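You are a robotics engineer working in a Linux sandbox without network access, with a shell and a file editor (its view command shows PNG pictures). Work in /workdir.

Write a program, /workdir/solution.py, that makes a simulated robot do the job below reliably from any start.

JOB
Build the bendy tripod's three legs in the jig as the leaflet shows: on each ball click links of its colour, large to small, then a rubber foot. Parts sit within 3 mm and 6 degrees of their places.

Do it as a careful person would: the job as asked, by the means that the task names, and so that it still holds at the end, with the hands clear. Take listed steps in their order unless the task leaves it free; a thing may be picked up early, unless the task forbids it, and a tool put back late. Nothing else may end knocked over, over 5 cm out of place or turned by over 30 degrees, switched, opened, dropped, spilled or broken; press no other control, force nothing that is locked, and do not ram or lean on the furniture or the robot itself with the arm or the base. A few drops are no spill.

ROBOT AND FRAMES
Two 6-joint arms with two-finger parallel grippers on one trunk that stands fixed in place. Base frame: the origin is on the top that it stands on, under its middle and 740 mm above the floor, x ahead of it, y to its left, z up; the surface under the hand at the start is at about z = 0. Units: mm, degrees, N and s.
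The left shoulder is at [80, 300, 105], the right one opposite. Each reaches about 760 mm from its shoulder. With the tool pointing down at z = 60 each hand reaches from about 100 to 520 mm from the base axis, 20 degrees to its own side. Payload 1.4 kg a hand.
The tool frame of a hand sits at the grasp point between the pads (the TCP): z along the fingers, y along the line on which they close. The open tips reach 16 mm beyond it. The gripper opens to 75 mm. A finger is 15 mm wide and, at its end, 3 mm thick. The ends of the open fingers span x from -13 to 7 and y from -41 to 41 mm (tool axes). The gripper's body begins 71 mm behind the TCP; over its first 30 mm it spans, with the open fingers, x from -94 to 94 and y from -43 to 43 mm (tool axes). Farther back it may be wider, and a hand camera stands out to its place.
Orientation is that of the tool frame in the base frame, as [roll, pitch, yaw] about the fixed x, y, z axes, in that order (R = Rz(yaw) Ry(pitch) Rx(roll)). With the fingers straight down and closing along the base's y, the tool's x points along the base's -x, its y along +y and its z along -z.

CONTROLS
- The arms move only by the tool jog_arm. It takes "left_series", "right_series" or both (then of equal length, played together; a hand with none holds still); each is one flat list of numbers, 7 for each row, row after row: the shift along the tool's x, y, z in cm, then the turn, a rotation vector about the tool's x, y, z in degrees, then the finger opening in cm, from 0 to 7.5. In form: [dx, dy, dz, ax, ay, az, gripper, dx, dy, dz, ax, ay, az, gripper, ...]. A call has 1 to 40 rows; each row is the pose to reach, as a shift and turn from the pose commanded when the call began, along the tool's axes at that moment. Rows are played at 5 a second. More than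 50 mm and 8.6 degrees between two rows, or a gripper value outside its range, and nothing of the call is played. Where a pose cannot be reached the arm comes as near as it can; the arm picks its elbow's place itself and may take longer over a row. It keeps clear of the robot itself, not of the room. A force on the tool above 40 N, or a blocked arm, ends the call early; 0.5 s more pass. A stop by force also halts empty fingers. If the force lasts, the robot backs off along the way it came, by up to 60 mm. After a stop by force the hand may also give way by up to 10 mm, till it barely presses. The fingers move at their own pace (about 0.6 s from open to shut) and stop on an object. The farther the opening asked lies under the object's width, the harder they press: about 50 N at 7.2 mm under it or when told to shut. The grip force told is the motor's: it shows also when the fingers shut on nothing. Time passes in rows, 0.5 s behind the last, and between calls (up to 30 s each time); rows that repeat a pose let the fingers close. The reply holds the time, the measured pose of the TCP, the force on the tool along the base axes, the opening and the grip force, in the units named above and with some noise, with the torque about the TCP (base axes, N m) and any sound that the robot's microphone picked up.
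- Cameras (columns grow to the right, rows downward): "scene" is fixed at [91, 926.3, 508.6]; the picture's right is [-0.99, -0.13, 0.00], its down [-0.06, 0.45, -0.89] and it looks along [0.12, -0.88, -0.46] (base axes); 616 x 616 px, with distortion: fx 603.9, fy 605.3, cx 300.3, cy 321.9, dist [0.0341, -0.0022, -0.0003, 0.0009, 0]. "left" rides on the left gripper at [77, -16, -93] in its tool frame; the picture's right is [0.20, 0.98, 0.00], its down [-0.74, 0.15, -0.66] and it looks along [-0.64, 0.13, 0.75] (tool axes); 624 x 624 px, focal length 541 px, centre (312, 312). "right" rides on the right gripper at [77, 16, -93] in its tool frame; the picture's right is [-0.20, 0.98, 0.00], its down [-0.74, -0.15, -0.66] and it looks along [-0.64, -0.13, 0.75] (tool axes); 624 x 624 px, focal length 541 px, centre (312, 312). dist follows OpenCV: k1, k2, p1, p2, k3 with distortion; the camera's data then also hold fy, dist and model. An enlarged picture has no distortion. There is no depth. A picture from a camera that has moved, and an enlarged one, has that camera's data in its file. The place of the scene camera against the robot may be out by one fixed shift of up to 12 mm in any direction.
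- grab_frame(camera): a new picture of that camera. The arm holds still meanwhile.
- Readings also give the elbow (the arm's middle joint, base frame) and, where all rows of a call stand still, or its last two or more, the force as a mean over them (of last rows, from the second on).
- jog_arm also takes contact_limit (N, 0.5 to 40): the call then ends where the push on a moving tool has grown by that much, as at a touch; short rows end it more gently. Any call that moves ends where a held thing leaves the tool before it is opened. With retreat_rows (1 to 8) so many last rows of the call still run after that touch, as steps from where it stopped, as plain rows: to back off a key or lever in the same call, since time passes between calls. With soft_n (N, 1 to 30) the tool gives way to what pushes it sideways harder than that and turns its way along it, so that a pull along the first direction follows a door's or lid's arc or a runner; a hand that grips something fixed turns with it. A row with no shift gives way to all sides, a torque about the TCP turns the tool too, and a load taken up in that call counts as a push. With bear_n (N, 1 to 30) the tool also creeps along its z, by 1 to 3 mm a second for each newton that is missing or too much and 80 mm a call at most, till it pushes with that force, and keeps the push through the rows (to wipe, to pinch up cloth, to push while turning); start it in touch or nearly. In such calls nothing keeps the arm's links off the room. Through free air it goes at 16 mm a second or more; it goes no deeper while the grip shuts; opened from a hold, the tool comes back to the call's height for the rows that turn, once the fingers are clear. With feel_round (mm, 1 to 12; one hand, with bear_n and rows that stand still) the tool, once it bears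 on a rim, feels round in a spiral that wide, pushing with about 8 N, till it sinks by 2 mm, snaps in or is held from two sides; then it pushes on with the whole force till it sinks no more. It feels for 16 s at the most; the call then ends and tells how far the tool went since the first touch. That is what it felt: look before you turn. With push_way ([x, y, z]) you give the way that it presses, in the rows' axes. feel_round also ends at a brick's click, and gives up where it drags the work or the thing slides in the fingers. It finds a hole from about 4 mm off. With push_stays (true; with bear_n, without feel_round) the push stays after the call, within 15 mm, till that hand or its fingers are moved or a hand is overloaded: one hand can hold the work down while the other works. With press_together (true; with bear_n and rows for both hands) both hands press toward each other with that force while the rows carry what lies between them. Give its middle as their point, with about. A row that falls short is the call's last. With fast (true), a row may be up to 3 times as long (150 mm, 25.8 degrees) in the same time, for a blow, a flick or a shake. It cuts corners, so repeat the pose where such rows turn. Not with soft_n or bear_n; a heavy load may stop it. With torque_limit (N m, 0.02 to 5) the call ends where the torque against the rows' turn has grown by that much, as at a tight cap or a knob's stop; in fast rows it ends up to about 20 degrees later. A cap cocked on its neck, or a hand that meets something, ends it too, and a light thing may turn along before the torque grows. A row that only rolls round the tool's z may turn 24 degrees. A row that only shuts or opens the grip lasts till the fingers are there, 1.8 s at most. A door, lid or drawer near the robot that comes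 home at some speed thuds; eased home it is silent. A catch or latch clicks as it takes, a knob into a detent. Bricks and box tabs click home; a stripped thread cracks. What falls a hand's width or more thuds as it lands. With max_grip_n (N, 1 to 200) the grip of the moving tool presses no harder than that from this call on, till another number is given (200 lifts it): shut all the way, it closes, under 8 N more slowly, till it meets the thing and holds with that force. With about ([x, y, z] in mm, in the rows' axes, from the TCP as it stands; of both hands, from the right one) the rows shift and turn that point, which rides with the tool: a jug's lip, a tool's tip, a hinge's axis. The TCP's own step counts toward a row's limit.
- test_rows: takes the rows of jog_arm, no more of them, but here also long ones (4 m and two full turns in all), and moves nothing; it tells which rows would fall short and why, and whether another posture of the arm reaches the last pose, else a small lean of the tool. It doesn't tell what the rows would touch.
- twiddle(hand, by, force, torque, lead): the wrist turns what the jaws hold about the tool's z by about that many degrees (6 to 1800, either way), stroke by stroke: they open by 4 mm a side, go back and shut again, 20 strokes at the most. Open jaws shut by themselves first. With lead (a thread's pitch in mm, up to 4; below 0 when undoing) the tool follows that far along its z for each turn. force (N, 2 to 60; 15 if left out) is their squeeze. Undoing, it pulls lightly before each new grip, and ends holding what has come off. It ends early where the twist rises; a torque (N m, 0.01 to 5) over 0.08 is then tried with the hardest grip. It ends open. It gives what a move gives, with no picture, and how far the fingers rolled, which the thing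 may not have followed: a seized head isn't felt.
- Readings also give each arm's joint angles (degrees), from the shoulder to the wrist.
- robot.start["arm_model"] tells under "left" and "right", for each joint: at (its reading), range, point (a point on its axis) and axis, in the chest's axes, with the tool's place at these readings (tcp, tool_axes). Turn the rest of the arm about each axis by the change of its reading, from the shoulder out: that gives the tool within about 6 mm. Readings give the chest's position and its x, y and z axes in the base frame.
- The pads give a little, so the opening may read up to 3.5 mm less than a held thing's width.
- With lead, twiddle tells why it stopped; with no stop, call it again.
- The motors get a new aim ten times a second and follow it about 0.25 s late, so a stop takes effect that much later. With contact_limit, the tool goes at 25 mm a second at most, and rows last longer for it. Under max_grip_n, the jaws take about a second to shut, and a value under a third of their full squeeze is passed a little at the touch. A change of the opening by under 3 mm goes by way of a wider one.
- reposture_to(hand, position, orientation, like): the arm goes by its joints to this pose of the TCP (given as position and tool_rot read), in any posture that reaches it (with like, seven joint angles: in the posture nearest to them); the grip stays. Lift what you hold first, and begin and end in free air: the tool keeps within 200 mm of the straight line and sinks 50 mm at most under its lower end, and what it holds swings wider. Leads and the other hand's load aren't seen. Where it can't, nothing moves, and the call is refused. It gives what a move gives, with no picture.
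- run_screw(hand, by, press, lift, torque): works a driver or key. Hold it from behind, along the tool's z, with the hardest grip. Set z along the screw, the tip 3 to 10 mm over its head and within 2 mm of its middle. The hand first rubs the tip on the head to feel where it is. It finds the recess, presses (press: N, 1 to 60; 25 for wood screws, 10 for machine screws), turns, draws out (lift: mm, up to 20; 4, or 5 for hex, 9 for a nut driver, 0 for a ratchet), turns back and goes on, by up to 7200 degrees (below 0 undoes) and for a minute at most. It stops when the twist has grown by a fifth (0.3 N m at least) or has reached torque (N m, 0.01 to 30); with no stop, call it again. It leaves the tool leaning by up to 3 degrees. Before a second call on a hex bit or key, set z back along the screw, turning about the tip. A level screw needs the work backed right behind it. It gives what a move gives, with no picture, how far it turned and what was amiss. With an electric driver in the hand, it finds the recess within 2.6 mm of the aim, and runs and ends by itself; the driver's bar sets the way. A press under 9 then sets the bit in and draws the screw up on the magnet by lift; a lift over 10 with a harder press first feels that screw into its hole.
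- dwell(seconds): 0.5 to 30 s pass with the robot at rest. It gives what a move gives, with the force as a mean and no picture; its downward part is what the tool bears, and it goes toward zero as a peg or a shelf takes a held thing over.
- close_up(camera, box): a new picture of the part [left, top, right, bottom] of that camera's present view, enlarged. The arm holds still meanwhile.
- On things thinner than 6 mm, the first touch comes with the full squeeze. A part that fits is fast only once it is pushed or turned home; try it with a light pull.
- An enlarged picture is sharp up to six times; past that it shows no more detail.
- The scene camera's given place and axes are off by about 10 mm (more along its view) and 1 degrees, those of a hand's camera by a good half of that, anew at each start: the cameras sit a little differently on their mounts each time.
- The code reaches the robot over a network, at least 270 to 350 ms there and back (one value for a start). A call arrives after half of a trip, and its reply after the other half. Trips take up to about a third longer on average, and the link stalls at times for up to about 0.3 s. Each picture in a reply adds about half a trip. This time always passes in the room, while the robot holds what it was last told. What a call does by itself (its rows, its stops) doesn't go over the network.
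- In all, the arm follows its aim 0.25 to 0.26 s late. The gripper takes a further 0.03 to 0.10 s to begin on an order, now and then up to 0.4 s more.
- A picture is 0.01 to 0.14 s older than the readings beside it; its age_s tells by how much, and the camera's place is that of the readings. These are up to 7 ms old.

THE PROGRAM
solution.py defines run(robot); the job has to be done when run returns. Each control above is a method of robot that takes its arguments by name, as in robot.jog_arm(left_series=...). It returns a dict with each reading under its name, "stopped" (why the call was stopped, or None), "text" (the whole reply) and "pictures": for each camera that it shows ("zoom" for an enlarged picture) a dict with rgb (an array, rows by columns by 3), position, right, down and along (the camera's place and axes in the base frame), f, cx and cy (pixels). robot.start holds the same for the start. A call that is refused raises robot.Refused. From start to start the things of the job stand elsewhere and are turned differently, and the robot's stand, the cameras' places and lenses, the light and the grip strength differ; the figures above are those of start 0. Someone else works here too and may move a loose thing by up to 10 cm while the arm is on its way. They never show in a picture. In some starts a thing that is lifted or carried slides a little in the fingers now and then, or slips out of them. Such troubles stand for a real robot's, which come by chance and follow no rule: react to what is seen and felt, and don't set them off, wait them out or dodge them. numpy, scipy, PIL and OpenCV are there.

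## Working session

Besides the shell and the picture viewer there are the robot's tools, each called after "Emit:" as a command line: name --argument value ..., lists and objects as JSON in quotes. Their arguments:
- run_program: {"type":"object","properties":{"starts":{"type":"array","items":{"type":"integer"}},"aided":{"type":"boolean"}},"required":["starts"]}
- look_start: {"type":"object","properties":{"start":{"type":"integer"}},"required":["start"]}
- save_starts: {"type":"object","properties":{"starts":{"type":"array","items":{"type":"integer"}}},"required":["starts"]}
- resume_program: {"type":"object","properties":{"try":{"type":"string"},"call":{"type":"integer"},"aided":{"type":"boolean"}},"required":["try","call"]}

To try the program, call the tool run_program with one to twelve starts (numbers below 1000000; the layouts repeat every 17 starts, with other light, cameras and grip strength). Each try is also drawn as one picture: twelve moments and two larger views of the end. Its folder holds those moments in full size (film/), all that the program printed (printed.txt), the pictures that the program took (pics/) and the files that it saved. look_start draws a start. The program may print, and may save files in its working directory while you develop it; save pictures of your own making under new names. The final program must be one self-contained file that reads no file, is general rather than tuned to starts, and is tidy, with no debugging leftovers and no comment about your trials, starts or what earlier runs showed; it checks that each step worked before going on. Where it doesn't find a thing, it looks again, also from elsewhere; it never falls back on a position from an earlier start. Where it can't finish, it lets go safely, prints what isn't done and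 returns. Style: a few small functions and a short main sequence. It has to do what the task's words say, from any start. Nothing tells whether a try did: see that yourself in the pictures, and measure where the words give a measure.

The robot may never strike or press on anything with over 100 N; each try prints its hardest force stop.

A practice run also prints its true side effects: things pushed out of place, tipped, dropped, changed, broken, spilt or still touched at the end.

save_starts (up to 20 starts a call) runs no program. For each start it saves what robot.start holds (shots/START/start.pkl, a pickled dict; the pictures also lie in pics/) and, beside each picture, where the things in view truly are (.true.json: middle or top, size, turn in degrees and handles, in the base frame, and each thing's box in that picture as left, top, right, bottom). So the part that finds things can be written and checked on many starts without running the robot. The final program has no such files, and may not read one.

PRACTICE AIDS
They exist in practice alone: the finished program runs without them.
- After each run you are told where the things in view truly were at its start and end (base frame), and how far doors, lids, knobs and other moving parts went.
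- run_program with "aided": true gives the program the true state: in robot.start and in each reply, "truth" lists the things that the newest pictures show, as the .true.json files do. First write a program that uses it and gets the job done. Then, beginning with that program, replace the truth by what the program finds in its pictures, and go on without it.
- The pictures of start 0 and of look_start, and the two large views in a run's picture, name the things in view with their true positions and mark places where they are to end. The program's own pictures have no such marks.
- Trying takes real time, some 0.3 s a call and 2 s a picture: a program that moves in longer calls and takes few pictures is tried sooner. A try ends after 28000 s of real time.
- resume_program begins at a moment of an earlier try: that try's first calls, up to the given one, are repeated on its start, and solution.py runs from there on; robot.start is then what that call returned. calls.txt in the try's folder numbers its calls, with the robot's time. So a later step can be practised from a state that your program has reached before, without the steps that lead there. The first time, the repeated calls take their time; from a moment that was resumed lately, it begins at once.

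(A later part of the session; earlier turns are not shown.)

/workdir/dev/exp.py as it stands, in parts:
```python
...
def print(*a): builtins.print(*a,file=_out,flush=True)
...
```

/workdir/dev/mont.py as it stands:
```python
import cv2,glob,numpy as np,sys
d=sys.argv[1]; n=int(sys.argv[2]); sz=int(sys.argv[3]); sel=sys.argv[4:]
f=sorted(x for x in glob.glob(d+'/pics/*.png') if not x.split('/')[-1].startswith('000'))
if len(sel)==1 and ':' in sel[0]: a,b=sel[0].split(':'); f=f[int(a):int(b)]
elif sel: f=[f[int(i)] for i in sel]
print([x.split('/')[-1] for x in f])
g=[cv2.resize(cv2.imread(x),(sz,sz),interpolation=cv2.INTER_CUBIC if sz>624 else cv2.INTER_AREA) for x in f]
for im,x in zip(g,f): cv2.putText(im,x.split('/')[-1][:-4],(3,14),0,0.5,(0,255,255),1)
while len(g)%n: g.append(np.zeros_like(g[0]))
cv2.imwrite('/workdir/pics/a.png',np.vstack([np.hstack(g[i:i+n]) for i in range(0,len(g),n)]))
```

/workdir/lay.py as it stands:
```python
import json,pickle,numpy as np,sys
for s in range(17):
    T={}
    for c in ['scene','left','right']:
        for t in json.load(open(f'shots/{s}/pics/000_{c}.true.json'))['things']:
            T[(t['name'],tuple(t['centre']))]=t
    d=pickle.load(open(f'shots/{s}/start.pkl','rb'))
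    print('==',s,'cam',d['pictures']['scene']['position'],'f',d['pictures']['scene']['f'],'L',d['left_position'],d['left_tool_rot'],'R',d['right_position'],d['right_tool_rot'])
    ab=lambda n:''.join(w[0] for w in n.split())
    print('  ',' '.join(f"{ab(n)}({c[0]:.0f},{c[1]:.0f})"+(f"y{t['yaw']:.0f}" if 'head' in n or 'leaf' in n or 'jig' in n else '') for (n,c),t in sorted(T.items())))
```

View /workdir/start0/pics/000_scene.png

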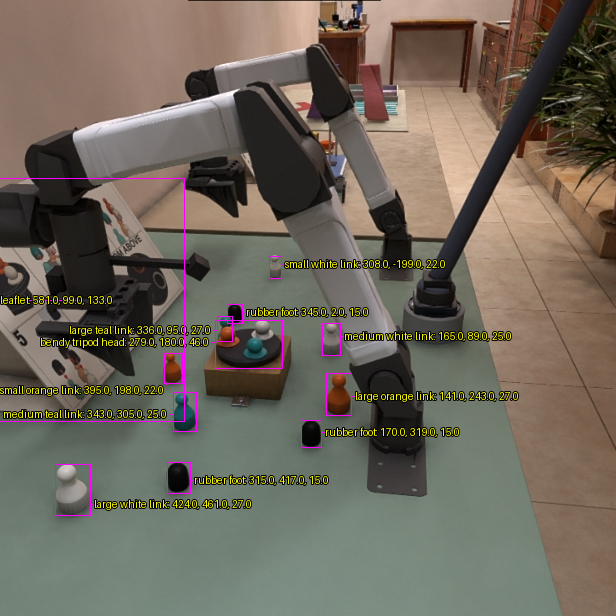

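```bash
cd /workdir && cat dev/cal.py dev/ba.py dev/jm2.py dev/fing.py dev/e4.py; python3 lay.py
```

```text
import sys; sys.path.insert(0,'dev')
from base import *; from vis import *
from scipy.optimize import least_squares
run=sys.argv[1]
L=pickle.load(open(run+'/log.pkl','rb'))
T={}
for n,k,r in L:
    for t in r.get('truth') or []: T[(t['name'],tuple(t['centre']))]=t
up=np.array([0,0,1.]); objs=[]
for (n,c),t in T.items():
    w=n.split(); b=np.array([c[0],c[1],0.])
    if w[-1]=='link': objs.append((w[0],w[1],b))
    if w[-1]=='foot': objs.append(('foot','black',b))
    if w[-1]=='head':
        for col,a in (('orange',90),('teal',210),('white',330)):
            a=np.radians(a+t['yaw']); objs.append(('stud',col,b+32*np.array([np.cos(a),np.sin(a),0])))
def blobs(v):
    out=[]
    for col,m in v.m.items():
        n,lab,st,ce=cv2.connectedComponentsWithStats(cv2.morphologyEx((m>.5).astype(np.uint8),cv2.MORPH_OPEN,np.ones((5,5))))
        out+=[(col,ce[i],st[i,4]) for i in range(1,n) if 200<st[i,4]<40000]
    return out
def moved(v,x,p,R): v.p=p+x[:3]; v.R=Rot.from_rotvec(x[3:]/200).as_matrix()@R
res=[]; ims=[]
for i,(n,k,r) in enumerate(L):
    if 'left_position' in r: st=r
    if n!='grab_frame' or k['camera']=='scene': continue
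    h=k['camera']; v=View(r['pictures'][h]); p0,R0=v.p.copy(),v.R.copy()
    B=blobs(v); C=np.array([b+up*(66 if kd=='stud' else 18) for kd,c,b in objs]); uv=v.project(C); vis=((C-v.p)@v.R[:,2]>30)&(uv>-40).all(1)&(uv<660).all(1)
    best=(-1,None)
    for j in np.flatnonzero(vis):
        for col,ce,ar in B:
            if col==objs[j][1] and np.linalg.norm(ce-uv[j])<80:
                d=ce-uv[j]; s=sum(max([np.exp(-np.sum((c2-uv[m]-d)**2)/500) for cl,c2,a in B if cl==objs[m][1]]+[0]) for m in np.flatnonzero(vis))-np.linalg.norm(d)/200
                if s>best[0]: best=(s,d)
    if best[1] is None: continue
    d=best[1]; x=np.r_[0,0,0,R0@[d[1]/v.f,-d[0]/v.f,0]*200]
    for reach in (25,18,12,8,5,3,3):
        moved(v,x,p0,R0); O=[]
        for j in np.flatnonzero(vis):
            kd,col,b=objs[j]; X,nn,_=outline(v,kd,b,up); at,ok=edges(v,col,X,nn,reach)
            if ok.mean()>.3: O.append((j,X[ok],nn[ok],at[ok]))
        if not O: break
        X,nn,at=[np.vstack([o[q] for o in O]) for q in (1,2,3)]
        def f(x): moved(v,x,p0,R0); return np.r_[((v.project(X)-at)*nn).sum(1),x/10]
        s=least_squares(f,x,loss='cauchy',f_scale=reach/5); x=s.x
    if not O: continue
    moved(v,x,p0,R0)
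    res.append(dict(i=i,h=h,O=O,p0=p0,R0=R0,p=v.p.copy(),R=v.R.copy(),st={a:b for a,b in st.items() if a not in('pictures','truth')}))
    print(i,h,len(O),len(X),x[:3],np.degrees(x[3:]/200),'med',np.median(abs(s.fun)).round(2))
    im=v.rgb[...,::-1].copy()
    for u in v.project(X): cv2.circle(im,tuple(np.round(u).astype(int)),1,(0,255,0),-1)
    ims.append(im)
pickle.dump((objs,res),open(run+'/cal.pkl','wb'))
g=[ims[i] for i in (5,6,10,11,14,20)]
cv2.imwrite('pics/a.png',np.vstack([np.hstack(g[:3]),np.hstack(g[3:])]))
import sys; sys.path.insert(0,'dev')
from base import *; import vis; from vis import *
import scipy.sparse as sp, scipy.sparse.linalg as spl
run=sys.argv[1]
objs,res=pickle.load(open(run+'/cal.pkl','rb')); L=pickle.load(open(run+'/log.pkl','rb'))
res=[r for r in res if len(r['O'])>=3]; up=np.array([0,0,1.])
V=[View(L[r['i']][2]['pictures'][r['h']]) for r in res]
for v,r in zip(V,res): v.p,v.R=r['p'],r['R']
B0=np.array([o[2] for o in objs]); B=B0.copy()
names=[]; 
for k,(prof,ball) in SHAPE.items():
    if k=='disc': continue
    names+=[(k,i,j) for i in range(len(prof)+(ball is not None)) for j in (0,1)]
S={k:np.array(list(p)+([b] if b else []),float) for k,(p,b) in SHAPE.items()}; S0={k:v.copy() for k,v in S.items()}
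def setshape():
    for k in S: SHAPE[k]=(S[k][:-1],S[k][-1]) if SHAPE[k][1] is not None else (S[k],None)
def pts(v,kind,b,pc):
    prof,ball=SHAPE[kind]
    if pc==0: return np.vstack([b+up*h+r*np.c_[CIRC,0*ANG] for r,h in prof])
    c=b+up*ball[1]; d=c-v.p; k=ball[0]**2/(d@d); return c-k*d+ball[0]*np.sqrt(1-k)*CIRC@across(unit(d))
def resid(v,kind,b,pc,n,at): return (v.project(pts(v,kind,b,pc))@n.T).max(0)-(n*at).sum(1)
SHAPE={k:v for k,v in SHAPE.items()}; vis.SHAPE=SHAPE
nv=len(V)*6; no=len(B)*2; N=nv+no+len(names)+3
bias=0
for it in range(7):
    for k in S: SHAPE[k]=([tuple(x) for x in S[k][:-1]],tuple(S[k][-1])) if SHAPE[k][1] is not None else ([tuple(x) for x in S[k]],None)
    H=np.zeros((N,N)); g=np.zeros(N); allr={}
    for iv,(v,r) in enumerate(zip(V,res)):
        C=B+up*25; uv=v.project(C); r['O']=[]
        for j in np.flatnonzero(((C-v.p)@v.R[:,2]>30)&(uv>-90).all(1)&(uv<710).all(1)):
            kd,col,_=objs[j]; X,n,_=outline(v,kd,B[j],up); at,ok=edges(v,col,X,n,4 if it<3 else 2.5)
            if ok.mean()<.3: continue
            r['O'].append((j,X[ok],n[ok],at[ok]))
            isb=abs(np.linalg.norm(X-B[j]-up*SHAPE[kd][1][1],axis=1)-SHAPE[kd][1][0])<.03 if SHAPE[kd][1] else np.zeros(len(X),bool)
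            for pc in (0,1):
                m=ok&(isb==pc)
                if m.sum()<3: continue
                f=lambda b=B[j]:resid(v,kd,b,pc,n[m],at[m]); r0=f(); J=[];I=[]
                p,R=v.p,v.R
                for a in range(6):
                    e=np.zeros(6); e[a]=.01; v.p=p+e[:3]; v.R=Rot.from_rotvec(e[3:]/200).as_matrix()@R; J.append((f()-r0)/.01); I.append(iv*6+a)
                v.p,v.R=p,R
                for a in range(2): J.append((f(B[j]+np.eye(3)[a]*.01)-r0)/.01); I.append(nv+2*j+a)
                keep=SHAPE[kd]
                for q,(k,a,c) in enumerate(names):
                    if k!=kd: continue
                    s=S[k].copy(); s[a,c]+=.01; SHAPE[k]=(s[:-1],tuple(s[-1])) if keep[1] else (s,None)
                    J.append((f()-r0)/.01); I.append(nv+no+q)
                SHAPE[kd]=keep
                v.f+=.1; J.append((f()-r0)/.1); v.f-=.1; I.append(N-3+(r['h']=='right'))
                J.append(np.ones(len(r0))); I.append(N-1); r0=r0+bias
                J=np.array(J).T; w=1/(1+(r0/(1.5 if it<2 else .4))**2)/.3**2
                H[np.ix_(I,I)]+=J.T@(J*w[:,None]); g[I]+=J.T@(w*r0); allr.setdefault((kd,col,pc),[]).append(r0)
    x0=np.r_[np.zeros(nv),(B-B0)[:,:2].ravel(),[S[k][a,c]-S0[k][a,c] for k,a,c in names],0,0,0]
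    sg=np.r_[np.full(nv,20),[.3 if o[0]!='stud' else 2 for o in objs for _ in (0,1)],[.01 if (a==0 and c==1 and k!='stud') else .4 for k,a,c in names],3,3,1]
    dx=-np.linalg.solve(H+np.diag(1/sg**2),g+x0/sg**2)
    for iv,v in enumerate(V): v.p=v.p+dx[6*iv:6*iv+3]; v.R=Rot.from_rotvec(dx[6*iv+3:6*iv+6]/200).as_matrix()@v.R; v.f+=dx[N-3+(res[iv]['h']=='right')]
    B[:,:2]+=dx[nv:nv+no].reshape(-1,2); bias+=dx[-1]
    for q,(k,a,c) in enumerate(names): S[k][a,c]+=dx[nv+no+q]
print('bias',bias,'f',V[0].f,V[-1].f)
for k in S: print(k,S[k].round(2).tolist())
st=np.array([b for b,o in zip(B,objs) if o[0]=='stud']); print(st.mean(0),np.linalg.norm(st-st.mean(0),axis=1), np.abs(B-B0).max(1))
print({k:(round(float(np.median(np.concatenate(v))),2),round(float(np.median(abs(np.concatenate(v)))),2)) for k,v in allr.items()})
for v,r in zip(V,res): r['p'],r['R']=v.p,v.R
pickle.dump((objs,res,B),open(run+'/ba.pkl','wb'))
import sys; sys.path.insert(0,'dev')
from base import *; from vis import View
from scipy.optimize import least_squares
run=sys.argv[1]
objs,res,B=pickle.load(open(run+'/ba.pkl','rb')); L=pickle.load(open(run+'/log.pkl','rb'))
out={}
for h in BASE:
    D=[]; G={}
    for r in res:
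        if r['h']!=h: continue
        G.setdefault(round(r['st'][h+'_gripper_width']/10),[]).append((L[r['i']][2]['pictures'][h]['rgb'].mean(2),r['st'][h+'_gripper_width']))
        if len(r['O'])<4: continue
        p=np.array(r['st'][h+'_position']); R=Rot.from_euler('xyz',r['st'][h+'_tool_rot'],degrees=True).as_matrix(); q=ik(h,p,R)
        X=np.vstack([o[1][::12] for o in r['O']]); d=(X-r['p'])@r['R']
        D.append((q,R.T@(r['p0']-p),R.T@r['R0'],X,d[:,:2]/d[:,2:],r))
    mp=np.mean([d[1] for d in D],0); mR=Rot.from_matrix([d[2] for d in D]).mean().as_matrix()
    tips=[]
    for k,g in G.items():
        w=np.mean([x[1] for x in g]); im=np.percentile([x[0] for x in g],75,axis=0)
        for sg in ((1,-1) if k else (0,)):
            P=np.array([5.5,sg*(w/2+1.2),15.3]); d=(P-mp)@mR; u,v=(311.5+541*d[:2]/d[2]).astype(int)
            W=im[v-50:v+70,u-50:u+50]; t=(np.percentile(W,5)+np.percentile(W,70))/2; ys,xs=np.nonzero(W<t); m=ys<ys.min()+3
            tips.append((P,np.array([xs[m].mean()+u-50,ys.min()+v-50.5])))
    def cam(x,q):
        p,R=fk(h,q+x[:6]); return p+R@(mp+x[6:9]),R@Rot.from_rotvec(x[9:12],degrees=True).as_matrix()@mR
    def f(x):
        o=[]
        for q,_,_,X,uv,r in D:
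            p,R=cam(x,q); d=(X-p)@R; o.append((d[:,:2]/d[:,2:]-uv).ravel()*541/np.sqrt(len(X)))
        for P,uv in tips:
            d=(P-mp-x[6:9])@Rot.from_rotvec(x[9:12],degrees=True).as_matrix()@mR; o.append(2*(311.5+541*d[:2]/d[2]-uv))
        return np.r_[np.concatenate(o),x/np.r_[[3]*6,[6]*3,[.7]*3]*1.5]
    s=least_squares(f,np.zeros(12)); print(h,np.sqrt(2*s.cost/len(D)),s.x,s.fun[-18:-12]/2); out[h]=s.x.round(2).tolist()
print('CAL=',out)
import sys; sys.path.insert(0,'dev')
from base import *; from vis import *
from scipy.optimize import least_squares
def finger(w,sg,G):
    return np.array([[x,sg*(w/2+y),z] for z,xs,t in ((G[0],(G[1],G[2]),G[3]),(-12,(G[4],G[5]),G[6])) for x in xs for y in (G[7],t)])
G=np.array([16,6,-7,3,6,-31,8.5,0])
ims=[];D=[]
for run,M in (('runs/007_start12',{'left':[9.1,-5,-11.1],'right':[9,7,-7]}),('runs/007_start1',{'left':[-11,-6.4,2],'right':[3,-2.4,0]})):
  L=pickle.load(open(run+'/log.pkl','rb'))
  for h in BASE:
    seen=[]
    for n,k,r in L:
        if 'left_position' in r: st=r
        w=st[h+'_gripper_width']
        if h in r.get('pictures',{}) and round(w/10) not in seen:
            seen.append(round(w/10)); v=View(r['pictures'][h])
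            p=np.array(st[h+'_position']); R=Rot.from_euler('xyz',st[h+'_tool_rot'],degrees=True).as_matrix()
            v.p=R.T@(v.p-p)+M[h]; v.R=R.T@v.R
            for sg in ((1,-1) if w>60 else (1,) if w<5 else ()):
                X,nn,poly=hull(v,finger(w,sg,G),3); c=v.project(np.array([0,sg*w/2,6.])).astype(int)
                im=cv2.resize(((v.rgb[c[1]-60:c[1]+60,c[0]-60:c[0]+60,::-1]/255)**.5*255).astype(np.uint8),None,fx=2.5,fy=2.5,interpolation=cv2.INTER_CUBIC)
                cv2.polylines(im,[((poly-c+60.5)*2.5).astype(np.int32)],True,(0,255,0)); ims.append(im)
cv2.imwrite('pics/a.png',np.vstack([np.hstack(ims[:6]),np.hstack(ims[6:])]))
def run(robot):
    b=Bot(robot)
    head=[t['centre'] for t in robot.start['truth'] if 'head' in t['name']][0]
    try:
        b.call('grab_frame',camera='scene')
        for h,sg in (('left',1),('right',-1)):
            b.go(h,[280,300*sg,175],tool_R(0,8),n=1)
        for h,sg in (('left',1),('right',-1)):
            b.setgrip(h,0); b.call('grab_frame',camera=h)
            for az in (60,20,-20,-60):
                jmove(b,h,[az*sg,-12,106,80,0,0]); b.call('grab_frame',camera=h)
            for az in (-20,20,60,100):
                jmove(b,h,[az*sg,-22,102,80,-35*sg,-105*sg]); b.call('grab_frame',camera=h)
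            jmove(b,h,[0,-12,106,80,0,0])
            b.setgrip(h,50)
            v=np.array(head[:2])-BASE[h]; az=np.degrees(np.arctan2(v[1],v[0])); e=np.r_[v/np.linalg.norm(v),0]
            for back,z,tilt,da in [(40,170,25,0),(30,120,25,0),(0,110,25,0),(0,140,25,0),(0,170,25,0),(0,195,25,0),(0,170,25,0),(0,140,25,0),(0,110,25,0),(0,120,10,0),(0,120,40,0),(0,120,25,30),(0,120,25,-30),(0,120,25,0),(80,150,25,0)]:
                q=ik(h,np.r_[head[:2],z]-e*back,tool_R(az+da,tilt))
                if q is None or q[3]>86: continue
                jmove(b,h,q); b.call('grab_frame',camera=h)
            jmove(b,h,[20*sg,-12,106,80,0,0])
    finally: b.save()
== 0 cam [ 91.  926.3 508.6] f 603.9 L [396.7, 296.5, 110.6] [-179.7, -1.5, 180.0] R [398.3, -297.1, 118.4] [179.8, -1.8, 180.0]
   bth(279,180)y-90 lol(141,243) ltl(336,95) lwl(424,461) l(581,99)y-93 mtl(343,305) mwl(165,89) rf(170,319) rf(315,417) rf(345,2) sol(395,198) swl(308,-199)
== 1 cam [-374.8  488.4  482.7] f 560.5 L [396.8, 297.1, 109.6] [-179.8, -1.6, -179.9] R [397.6, -296.5, 117.7] [179.7, -2.1, 179.8]
   bth(279,-20)y-90 lol(320,295) ltl(174,-389) lwl(116,35) l(557,-29)y-88 mol(341,-268) mtl(250,79) mwl(386,42) rf(200,297) rf(279,154) rf(340,-177) sol(175,-81) stl(183,-200) swl(276,-160)
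== 2 cam [ 107.3 -890.1  400.8] f 604.4 L [394.2, 296.9, 111.4] [-179.9, -2.1, -179.8] R [397.6, -296.9, 117.6] [179.7, -2.0, -179.1]
   bth(279,-20)y-90 lol(255,236) ltl(379,-54) lwl(174,47) l(554,102)y-84 mol(364,209) mtl(244,367) mwl(334,-190) rf(238,112) rf(328,-275) rf(365,65) sol(231,-102) stl(170,-377) swl(408,-301)
== 3 cam [-139.4  862.8  449.4] f 598.0 L [395.1, 296.7, 104.8] [-179.7, -1.7, 180.0] R [398.5, -296.7, 120.0] [179.8, -1.2, 180.0]
   bth(229,130)y-90 lol(247,439) lwl(351,208) l(538,216)y-85 mol(220,-46) mtl(113,446) mwl(123,20) rf(147,396) rf(176,286) rf(453,-78) sol(245,242) stl(313,26) swl(347,80)
== 4 cam [ -13.1 -764.   394.2] f 588.0 L [396.8, 296.6, 110.6] [-179.8, -1.6, 180.0] R [397.4, -296.6, 118.6] [179.8, -2.0, 180.0]
   bth(279,80)y-90 lol(117,157) ltl(412,-197) lwl(366,36) l(591,178)y-88 mol(283,-313) mtl(320,415) mwl(420,-44) rf(134,287) rf(213,-83) rf(317,477) sol(415,186) stl(451,23) swl(229,-273)
== 5 cam [ -975.7 -1789.1   674.6] f 848.1 L [399.0, 296.6, 109.4] [-179.8, -1.1, -180.0] R [395.1, -296.6, 119.8] [179.7, -2.6, -180.0]
   bth(279,-20)y-90 lol(145,217) ltl(380,-50) lwl(211,353) l(591,-27)y-85 mol(280,168) mtl(151,-83) mwl(248,-330) rf(120,32) rf(205,-436) rf(428,270) sol(355,-188) stl(419,-172) swl(332,-391)
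== 6 cam [-334.2 -617.9  348.4] f 726.3 L [395.8, 296.8, 109.9] [-179.8, -1.7, -179.9] R [397.5, -296.7, 118.1] [179.8, -2.0, 179.9]
   bth(279,30)y-90 lol(324,281) ltl(305,-331) lwl(118,-11) l(571,105)y-92 mol(436,46) rf(157,197) rf(327,165) rf(467,-275) sol(221,-59) stl(395,102) swl(196,128)
== 7 cam [-337.9  518.8  492.5] f 773.6 L [397.0, 296.8, 109.4] [-179.7, -1.5, -179.9] R [397.3, -296.8, 117.2] [179.8, -2.1, -180.0]
   bth(279,-20)y-90 lol(375,278) ltl(461,-201) lwl(176,25) l(572,80)y-89 mol(248,-226) mwl(459,-335) rf(163,188) rf(242,86) rf(268,-166) sol(354,83) stl(364,-19) swl(356,-202)
== 8 cam [-480.3 -891.1  545.2] f 848.1 L [397.2, 296.5, 110.0] [-179.7, -1.4, 180.0] R [396.7, -296.4, 118.6] [179.7, -2.2, 180.0]
   bth(279,-20)y-90 lol(320,159) ltl(208,-286) lwl(292,229) l(564,-1)y-83 mol(312,-171) mtl(377,86) mwl(190,45) rf(303,-245) rf(514,267) sol(373,296) stl(372,-263) swl(407,-75)
== 9 cam [ -61.4   -6.1 1070.9] f 612.1 L [393.9, 297.1, 110.6] [-179.9, -2.2, -179.9] R [397.4, -296.6, 118.4] [179.7, -2.1, -179.9]
   bth(229,130)y-90 ltl(202,-194) l(538,171)y-92 mol(311,315) mtl(144,158) mwl(232,-100) rf(214,350) rf(375,-80) sol(348,127) stl(151,79) swl(239,258)
== 10 cam [-527.2 -946.4  587.9] f 848.1 L [397.8, 297.0, 109.9] [-179.8, -1.3, -179.9] R [397.6, -296.7, 118.3] [179.7, -2.1, 180.0]
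   bth(279,-20)y-90 lol(408,359) ltl(365,-334) lwl(212,257) l(586,113)y-90 mol(237,-412) mtl(213,103) mwl(186,-395) rf(347,190) rf(353,-147) rf(403,-98) stl(313,-219) swl(246,170)
== 11 cam [-416.2  745.4  425.1] f 513.2 L [397.2, 296.6, 115.2] [-179.7, -1.5, 180.0] R [395.8, -296.5, 123.5] [179.7, -2.2, 180.0]
   bth(279,80)y-90 lol(134,141) ltl(276,-200) lwl(310,336) l(564,36)y-93 mol(317,-295) mtl(191,118) rf(157,403) rf(251,301) sol(341,499) stl(285,-119) swl(213,-55)
== 12 cam [-268.2 -593.   508.5] f 551.6 L [397.3, 296.5, 109.8] [-179.8, -1.4, -180.0] R [396.8, -297.3, 118.6] [179.8, -2.3, 179.9]
   bth(279,80)y-90 lol(149,194) lwl(404,212) l(565,159)y-88 mol(261,197) mtl(261,484) mwl(329,-85) rf(197,137) rf(239,-276) rf(326,270) sol(188,73) stl(357,-234) swl(404,49)
== 13 cam [-402.7 -926.4  473.6] f 848.1 L [397.6, 296.6, 114.5] [-179.8, -1.3, -179.9] R [396.0, -296.6, 122.4] [179.8, -2.4, -179.8]
   bth(279,80)y-90 lol(317,260) ltl(133,43) lwl(201,200) l(588,83)y-86 mol(113,-126) mtl(176,106) mwl(300,-290) rf(229,509) rf(289,-172) rf(329,315) sol(198,400) stl(173,-90) swl(424,-30)
== 14 cam [-419.9 -516.7  362.1] f 553.0 L [398.6, 297.1, 116.4] [-179.8, -1.1, -179.9] R [396.8, -297.0, 118.6] [179.8, -2.2, 180.0]
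   bth(279,130)y-90 ltl(340,3) lwl(307,484) l(588,197)y-94 mol(185,216) mtl(294,367) mwl(411,211) rf(133,42) rf(148,104) rf(365,285) sol(292,532) stl(424,54) swl(197,-54)
== 15 cam [ 453.8 1017.1  347.4] f 685.5 L [397.5, 296.8, 122.1] [-179.8, -1.4, -179.9] R [308.9, -296.8, 180.2] [179.4, 28.6, 179.4]
   bth(325,142)y-135 lol(381,361) ltl(213,25) lwl(368,-1) l(497,-102)y-136 mol(227,192) mtl(474,387) mwl(165,-40) rf(253,-10) rf(419,467) rf(569,309) sol(286,283) stl(155,111) swl(57,77)
== 16 cam [-903.1 1067.8  758.7] f 848.1 L [396.7, 296.8, 110.4] [-179.7, -1.6, -179.9] R [397.4, -296.8, 118.3] [179.8, -2.0, 179.8]
   bth(279,80)y-90 lol(195,411) ltl(376,-17) lwl(420,128) l(583,-7)y-87 mol(200,-108) mtl(524,333) mwl(189,19) rf(338,185) rf(367,-112) rf(489,246) sol(235,240) stl(442,-203) swl(391,257)
```

```bash
cd /workdir && python3 dev/mont.py runs/007_start1 5 312 0:25; python3 -c "
import pickle
L=pickle.load(open('runs/007_start1/log.pkl','rb'))
for i,(n,k,r) in enumerate(L[:30]): print(i,n,{a:(b if a=='camera' else len(b)) for a,b in k.items()},r.get('clock'))
print(L[3][2]['text'])
print(L[3][2].keys())
import json
print(json.dumps(L[0][2]['truth'][:3]))
"; cat runs/009_start1/calls.txt | head -20
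```

```text
['001_scene.png', '006_left.png', '008_left.png', '011_left.png', '013_left.png', '016_left.png', '019_left.png', '021_left.png', '024_left.png', '026_left.png', '031_left.png', '034_left.png', '036_left.png', '038_left.png', '041_left.png', '043_left.png', '045_left.png', '048_left.png', '050_left.png', '052_left.png', '055_left.png', '057_left.png', '060_left.png', '062_left.png', '064_left.png']
0 start {} 0.0
1 grab_frame {'camera': 'scene'} None
2 jog_arm {'left_series': 28} 2.2
3 jog_arm {'right_series': 28} 3.9
4 jog_arm {'left_series': 14} 5.6
5 grab_frame {'camera': 'left'} None
6 jog_arm {'left_series': 63} 9.0
7 grab_frame {'camera': 'left'} None
8 jog_arm {'left_series': 42} 11.8
9 grab_frame {'camera': 'left'} None
10 jog_arm {'left_series': 42} 14.9
11 grab_frame {'camera': 'left'} None
12 jog_arm {'left_series': 42} 17.8
13 grab_frame {'camera': 'left'} None
14 jog_arm {'left_series': 140} 23.3
15 grab_frame {'camera': 'left'} None
16 jog_arm {'left_series': 42} 26.1
17 grab_frame {'camera': 'left'} None
18 jog_arm {'left_series': 42} 28.8
19 grab_frame {'camera': 'left'} None
20 jog_arm {'left_series': 42} 31.6
21 grab_frame {'camera': 'left'} None
22 jog_arm {'left_series': 189} 38.6
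23 jog_arm {'left_series': 14} 40.3
24 jog_arm {'left_series': 63} 43.0
25 grab_frame {'camera': 'left'} None
26 jog_arm {'left_series': 14} 45.0
27 grab_frame {'camera': 'left'} None
28 jog_arm {'left_series': 7} 46.8
29 grab_frame {'camera': 'left'} None
clock: 3.9
left_position: [283.6, 299.1, 176.2]
left_tool_rot: [-179.9, 8.6, -180.0]
left_wrist_force: [0.1, 0.1, 0.6]
left_torque: [0.0, -0.03, -0.03]
left_gripper_width: 75.0
left_gripper_force: 0.1
left_joint angles: [0.1, -7.6, 0.0, 99.1, 79.9, 89.9, 0.2]
left_elbow: [46.8, 299.9, 367.6]
right_position: [283.7, -300.8, 173.1]
right_tool_rot: [179.9, 7.9, 179.9]
right_wrist_force: [1.8, 1.0, 0.3]
right_torque: [0.01, -0.04, -0.03]
right_gripper_width: 74.8
right_gripper_force: 0.0
right_joint angles: [-0.2, -7.2, 0.0, 99.4, 79.8, 89.9, -0.1]
right_elbow: [47.4, -301.6, 367.7]
right joints allow a turn about the tool's z of: [120.0, -120.0]
chest position: [-0.1, -0.0, 104.9]
chest axes: [[1.0, 0.0, 0.0], [0.0, 1.0, 0.0], [0.0, 0.0, 1.0]]
dict_keys(['stopped', 'text', 'clock', 'left_position', 'left_tool_rot', 'left_wrist_force', 'left_torque', 'left_gripper_width', 'left_gripper_force', 'left_joint angles', 'left_elbow', 'right_position', 'right_tool_rot', 'right_wrist_force', 'right_torque', 'right_gripper_width', 'right_gripper_force', 'right_joint angles', 'right_elbow', "right joints allow a turn about the tool's z of", 'chest position', 'chest axes', 'truth', 'pictures'])
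[{"name": "large orange link", "centre": [320.0, 295.0, 27.0], "size": [33.0, 32.0, 55.0], "yaw": -158.0, "tilt": 0, "foot_top_z": [0.0, 55.0]}, {"name": "medium orange link", "centre": [341.0, -268.0, 25.0], "size": [29.0, 28.0, 49.0], "yaw": -100.0, "tilt": 0, "foot_top_z": [0.0, 49.0]}, {"name": "small orange link", "centre": [175.0, -81.0, 22.0], "size": [25.0, 24.0, 44.0], "yaw": -15.0, "tilt": 0, "foot_top_z": [0.0, 44.0]}]
1 1.6 s jog_arm
2 3.3 s jog_arm
3 4.5 s jog_arm
4 4.9 s grab_frame
5 5.6 s grab_frame
6 7.1 s jog_arm
7 8.2 s jog_arm
8 8.6 s grab_frame
9 10.2 s jog_arm
10 11.9 s jog_arm
11 13.6 s jog_arm
12 14.0 s grab_frame
13 17.4 s jog_arm
14 18.6 s jog_arm
15 19.7 s jog_arm
16 20.0 s grab_frame
17 21.5 s jog_arm
18 22.6 s jog_arm
19 23.0 s grab_frame
20 24.6 s jog_arm
```

View /workdir/pics/a.png

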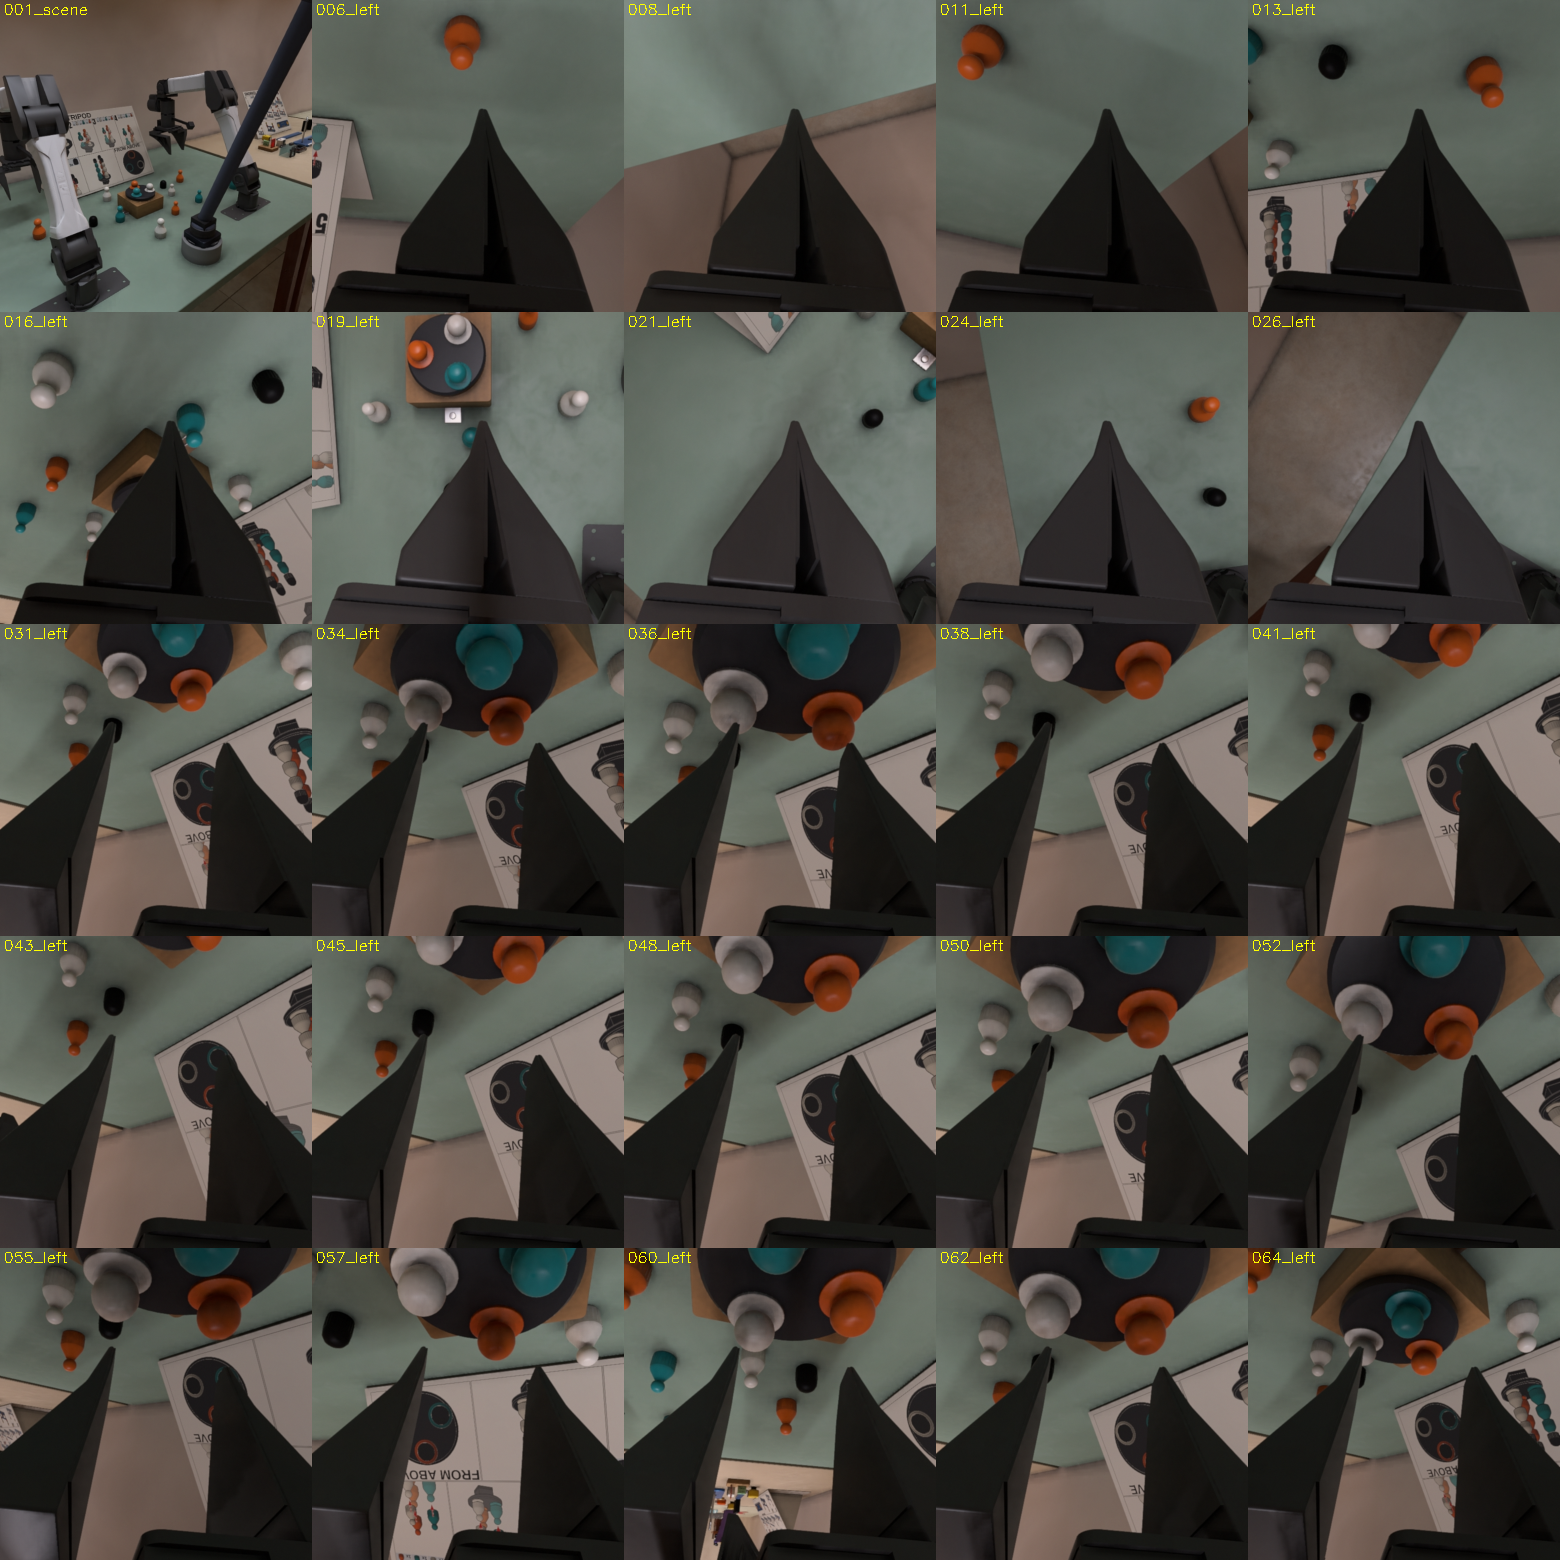

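```bash
cd /workdir && cat dev/jm.py; ls runs/009_start1/pics runs/009_start1; python3 - <<'E'
import json,glob
for s in range(17):
    T={}
    for f in glob.glob(f'shots/{s}/pics/*.true.json'):
        for t in json.load(open(f))['things']: T[t['name']]=t
    print(s,T['leaflet']['size'],T['leaflet']['foot_top_z'],T['bendy tripod head']['size'],T['bendy tripod head']['foot_top_z'],{t['foot_top_z'][0] for n,t in T.items() if 'link' in n}, [n for n in T if 'link' not in n])
E
python3 dev/mont.py runs/009_start1 3 624 5 7 9
```

```text
import sys; sys.path.insert(0,'dev')
from base import *
from scipy.optimize import least_squares
def torque(q):
    ph,q2,q3,q4,q5,q6=np.radians(q); a=np.radians(103.75)-q2-q3; th=q2+q3+q4-np.pi
    return np.array([np.sin(q2),np.cos(a),np.sin(th),np.sin(q5)*np.cos(th),np.cos(q5)*np.sin(th)])
for run in sys.argv[1:]:
  objs,res,B=pickle.load(open(run+'/ba.pkl','rb'))
  for h in BASE:
    D=[]
    for r in res:
        if r['h']!=h or len(r['O'])<5: continue
        p=np.array(r['st'][h+'_position']); R=Rot.from_euler('xyz',r['st'][h+'_tool_rot'],degrees=True).as_matrix(); q=ik(h,p,R)
        X=np.vstack([o[1][::12] for o in r['O']]); d=(X-r['p'])@r['R']
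        D.append((q,R.T@(r['p0']-p),R.T@r['R0'],X,d[:,:2]/d[:,2:],r))
    def cam(x,q,mp,mR,mode):
        dq=x[:6].copy(); t=torque(q)
        if mode>0: dq[1]+=x[12]*t[0]+x[13]*t[1]; dq[2]+=x[14]*t[1]; dq[3]+=x[15]*t[2]; dq[4]+=x[16]*t[3]
        if mode>1: dq+=x[17:23]*(q-[0,0,100,60,0,0])/57.3
        p,R=fk(h,q+dq); return p+R@(mp+x[6:9]),R@Rot.from_rotvec(x[9:12],degrees=True).as_matrix()@mR
    for mode in (0,1,2):
        def f(x):
            o=[]
            for q,mp,mR,X,uv,r in D:
                p,R=cam(x,q,mp,mR,mode); d=(X-p)@R; o.append((d[:,:2]/d[:,2:]-uv).ravel()*541/np.sqrt(len(X)))
            return np.r_[np.concatenate(o),x/np.r_[[3]*6,[5]*3,[.7]*3,[2]*11]*.3]
        s=least_squares(f,np.zeros(23)); x=s.x
        E=np.array([np.r_[r['p']-cam(x,q,mp,mR,mode)[0],Rot.from_matrix(r['R']@cam(x,q,mp,mR,mode)[1].T).as_rotvec(degrees=True)] for q,mp,mR,X,uv,r in D])
        print(run[-7:],h,mode,'px',np.sqrt(2*s.cost/len(D)).round(2),'rms',E.std(0),x[:(12,17,23)[mode]])
    if h=='right':
        for e,d in zip(E,D): print(d[5]['i'],d[0].round(),e)
runs/009_start1:
calls.txt
dbg.txt
film
film.png
log.pkl
pics
printed.txt
solution.py
v004.png
v008.png
v012.png
v016.png
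v019.png

runs/009_start1/pics:
000_left.json
000_left.png
000_right.json
000_right.png
000_scene.json
000_scene.png
004_left.json
004_left.png
005_scene.json
005_scene.png
008_left.json
008_left.png
013_left.json
013_left.png
018_left.json
018_left.png
021_left.json
021_left.png
025_zoom.json
025_zoom.png
031_left.json
031_left.png
037_left.json
037_left.png
043_left.json
043_left.png
049_left.json
049_left.png
054_left.json
054_left.png
058_left.json
058_left.png
059_zoom.json
059_zoom.png
0 [420.0, 193.0, 265.0] [0.0, 265.0] [98.0, 98.0, 73.0] [9.0, 82.0] {0.0} ['rubber foot', 'bendy tripod head', 'leaflet']
1 [420.0, 193.0, 265.0] [0.0, 265.0] [98.0, 98.0, 73.0] [9.0, 82.0] {0.0} ['rubber foot', 'leaflet', 'bendy tripod head']
2 [420.0, 193.0, 265.0] [0.0, 265.0] [98.0, 98.0, 73.0] [9.0, 82.0] {0.0} ['rubber foot', 'leaflet', 'bendy tripod head']
3 [420.0, 193.0, 265.0] [0.0, 265.0] [98.0, 98.0, 73.0] [9.0, 82.0] {0.0} ['rubber foot', 'leaflet', 'bendy tripod head']
4 [420.0, 193.0, 265.0] [0.0, 265.0] [98.0, 98.0, 73.0] [9.0, 82.0] {0.0} ['rubber foot', 'leaflet', 'bendy tripod head']
5 [420.0, 193.0, 265.0] [0.0, 265.0] [98.0, 98.0, 73.0] [9.0, 82.0] {0.0} ['rubber foot', 'bendy tripod head', 'leaflet']
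6 [420.0, 193.0, 265.0] [0.0, 265.0] [98.0, 98.0, 73.0] [9.0, 82.0] {0.0} ['rubber foot', 'leaflet', 'bendy tripod head']
7 [420.0, 193.0, 265.0] [0.0, 265.0] [98.0, 98.0, 73.0] [9.0, 82.0] {0.0} ['rubber foot', 'leaflet', 'bendy tripod head']
8 [420.0, 193.0, 265.0] [0.0, 265.0] [98.0, 98.0, 73.0] [9.0, 82.0] {0.0} ['rubber foot', 'bendy tripod head', 'leaflet']
9 [420.0, 193.0, 265.0] [0.0, 265.0] [98.0, 98.0, 73.0] [9.0, 82.0] {0.0} ['rubber foot', 'leaflet', 'bendy tripod head']
10 [420.0, 193.0, 265.0] [0.0, 265.0] [98.0, 98.0, 73.0] [9.0, 82.0] {0.0} ['rubber foot', 'leaflet', 'bendy tripod head']
11 [420.0, 193.0, 265.0] [0.0, 265.0] [98.0, 98.0, 73.0] [9.0, 82.0] {0.0} ['rubber foot', 'bendy tripod head', 'leaflet']
12 [420.0, 193.0, 265.0] [0.0, 265.0] [98.0, 98.0, 73.0] [9.0, 82.0] {0.0} ['rubber foot', 'leaflet', 'bendy tripod head']
13 [420.0, 193.0, 265.0] [0.0, 265.0] [98.0, 98.0, 73.0] [9.0, 82.0] {0.0} ['rubber foot', 'bendy tripod head', 'leaflet']
14 [420.0, 193.0, 265.0] [0.0, 265.0] [98.0, 98.0, 73.0] [9.0, 82.0] {0.0} ['rubber foot', 'leaflet', 'bendy tripod head']
15 [420.0, 193.0, 265.0] [0.0, 265.0] [98.0, 98.0, 73.0] [9.0, 82.0] {0.0} ['rubber foot', 'bendy tripod head', 'leaflet']
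16 [420.0, 193.0, 265.0] [0.0, 265.0] [98.0, 98.0, 73.0] [9.0, 82.0] {0.0} ['rubber foot', 'bendy tripod head', 'leaflet']
['021_left.png', '031_left.png', '043_left.png']
```

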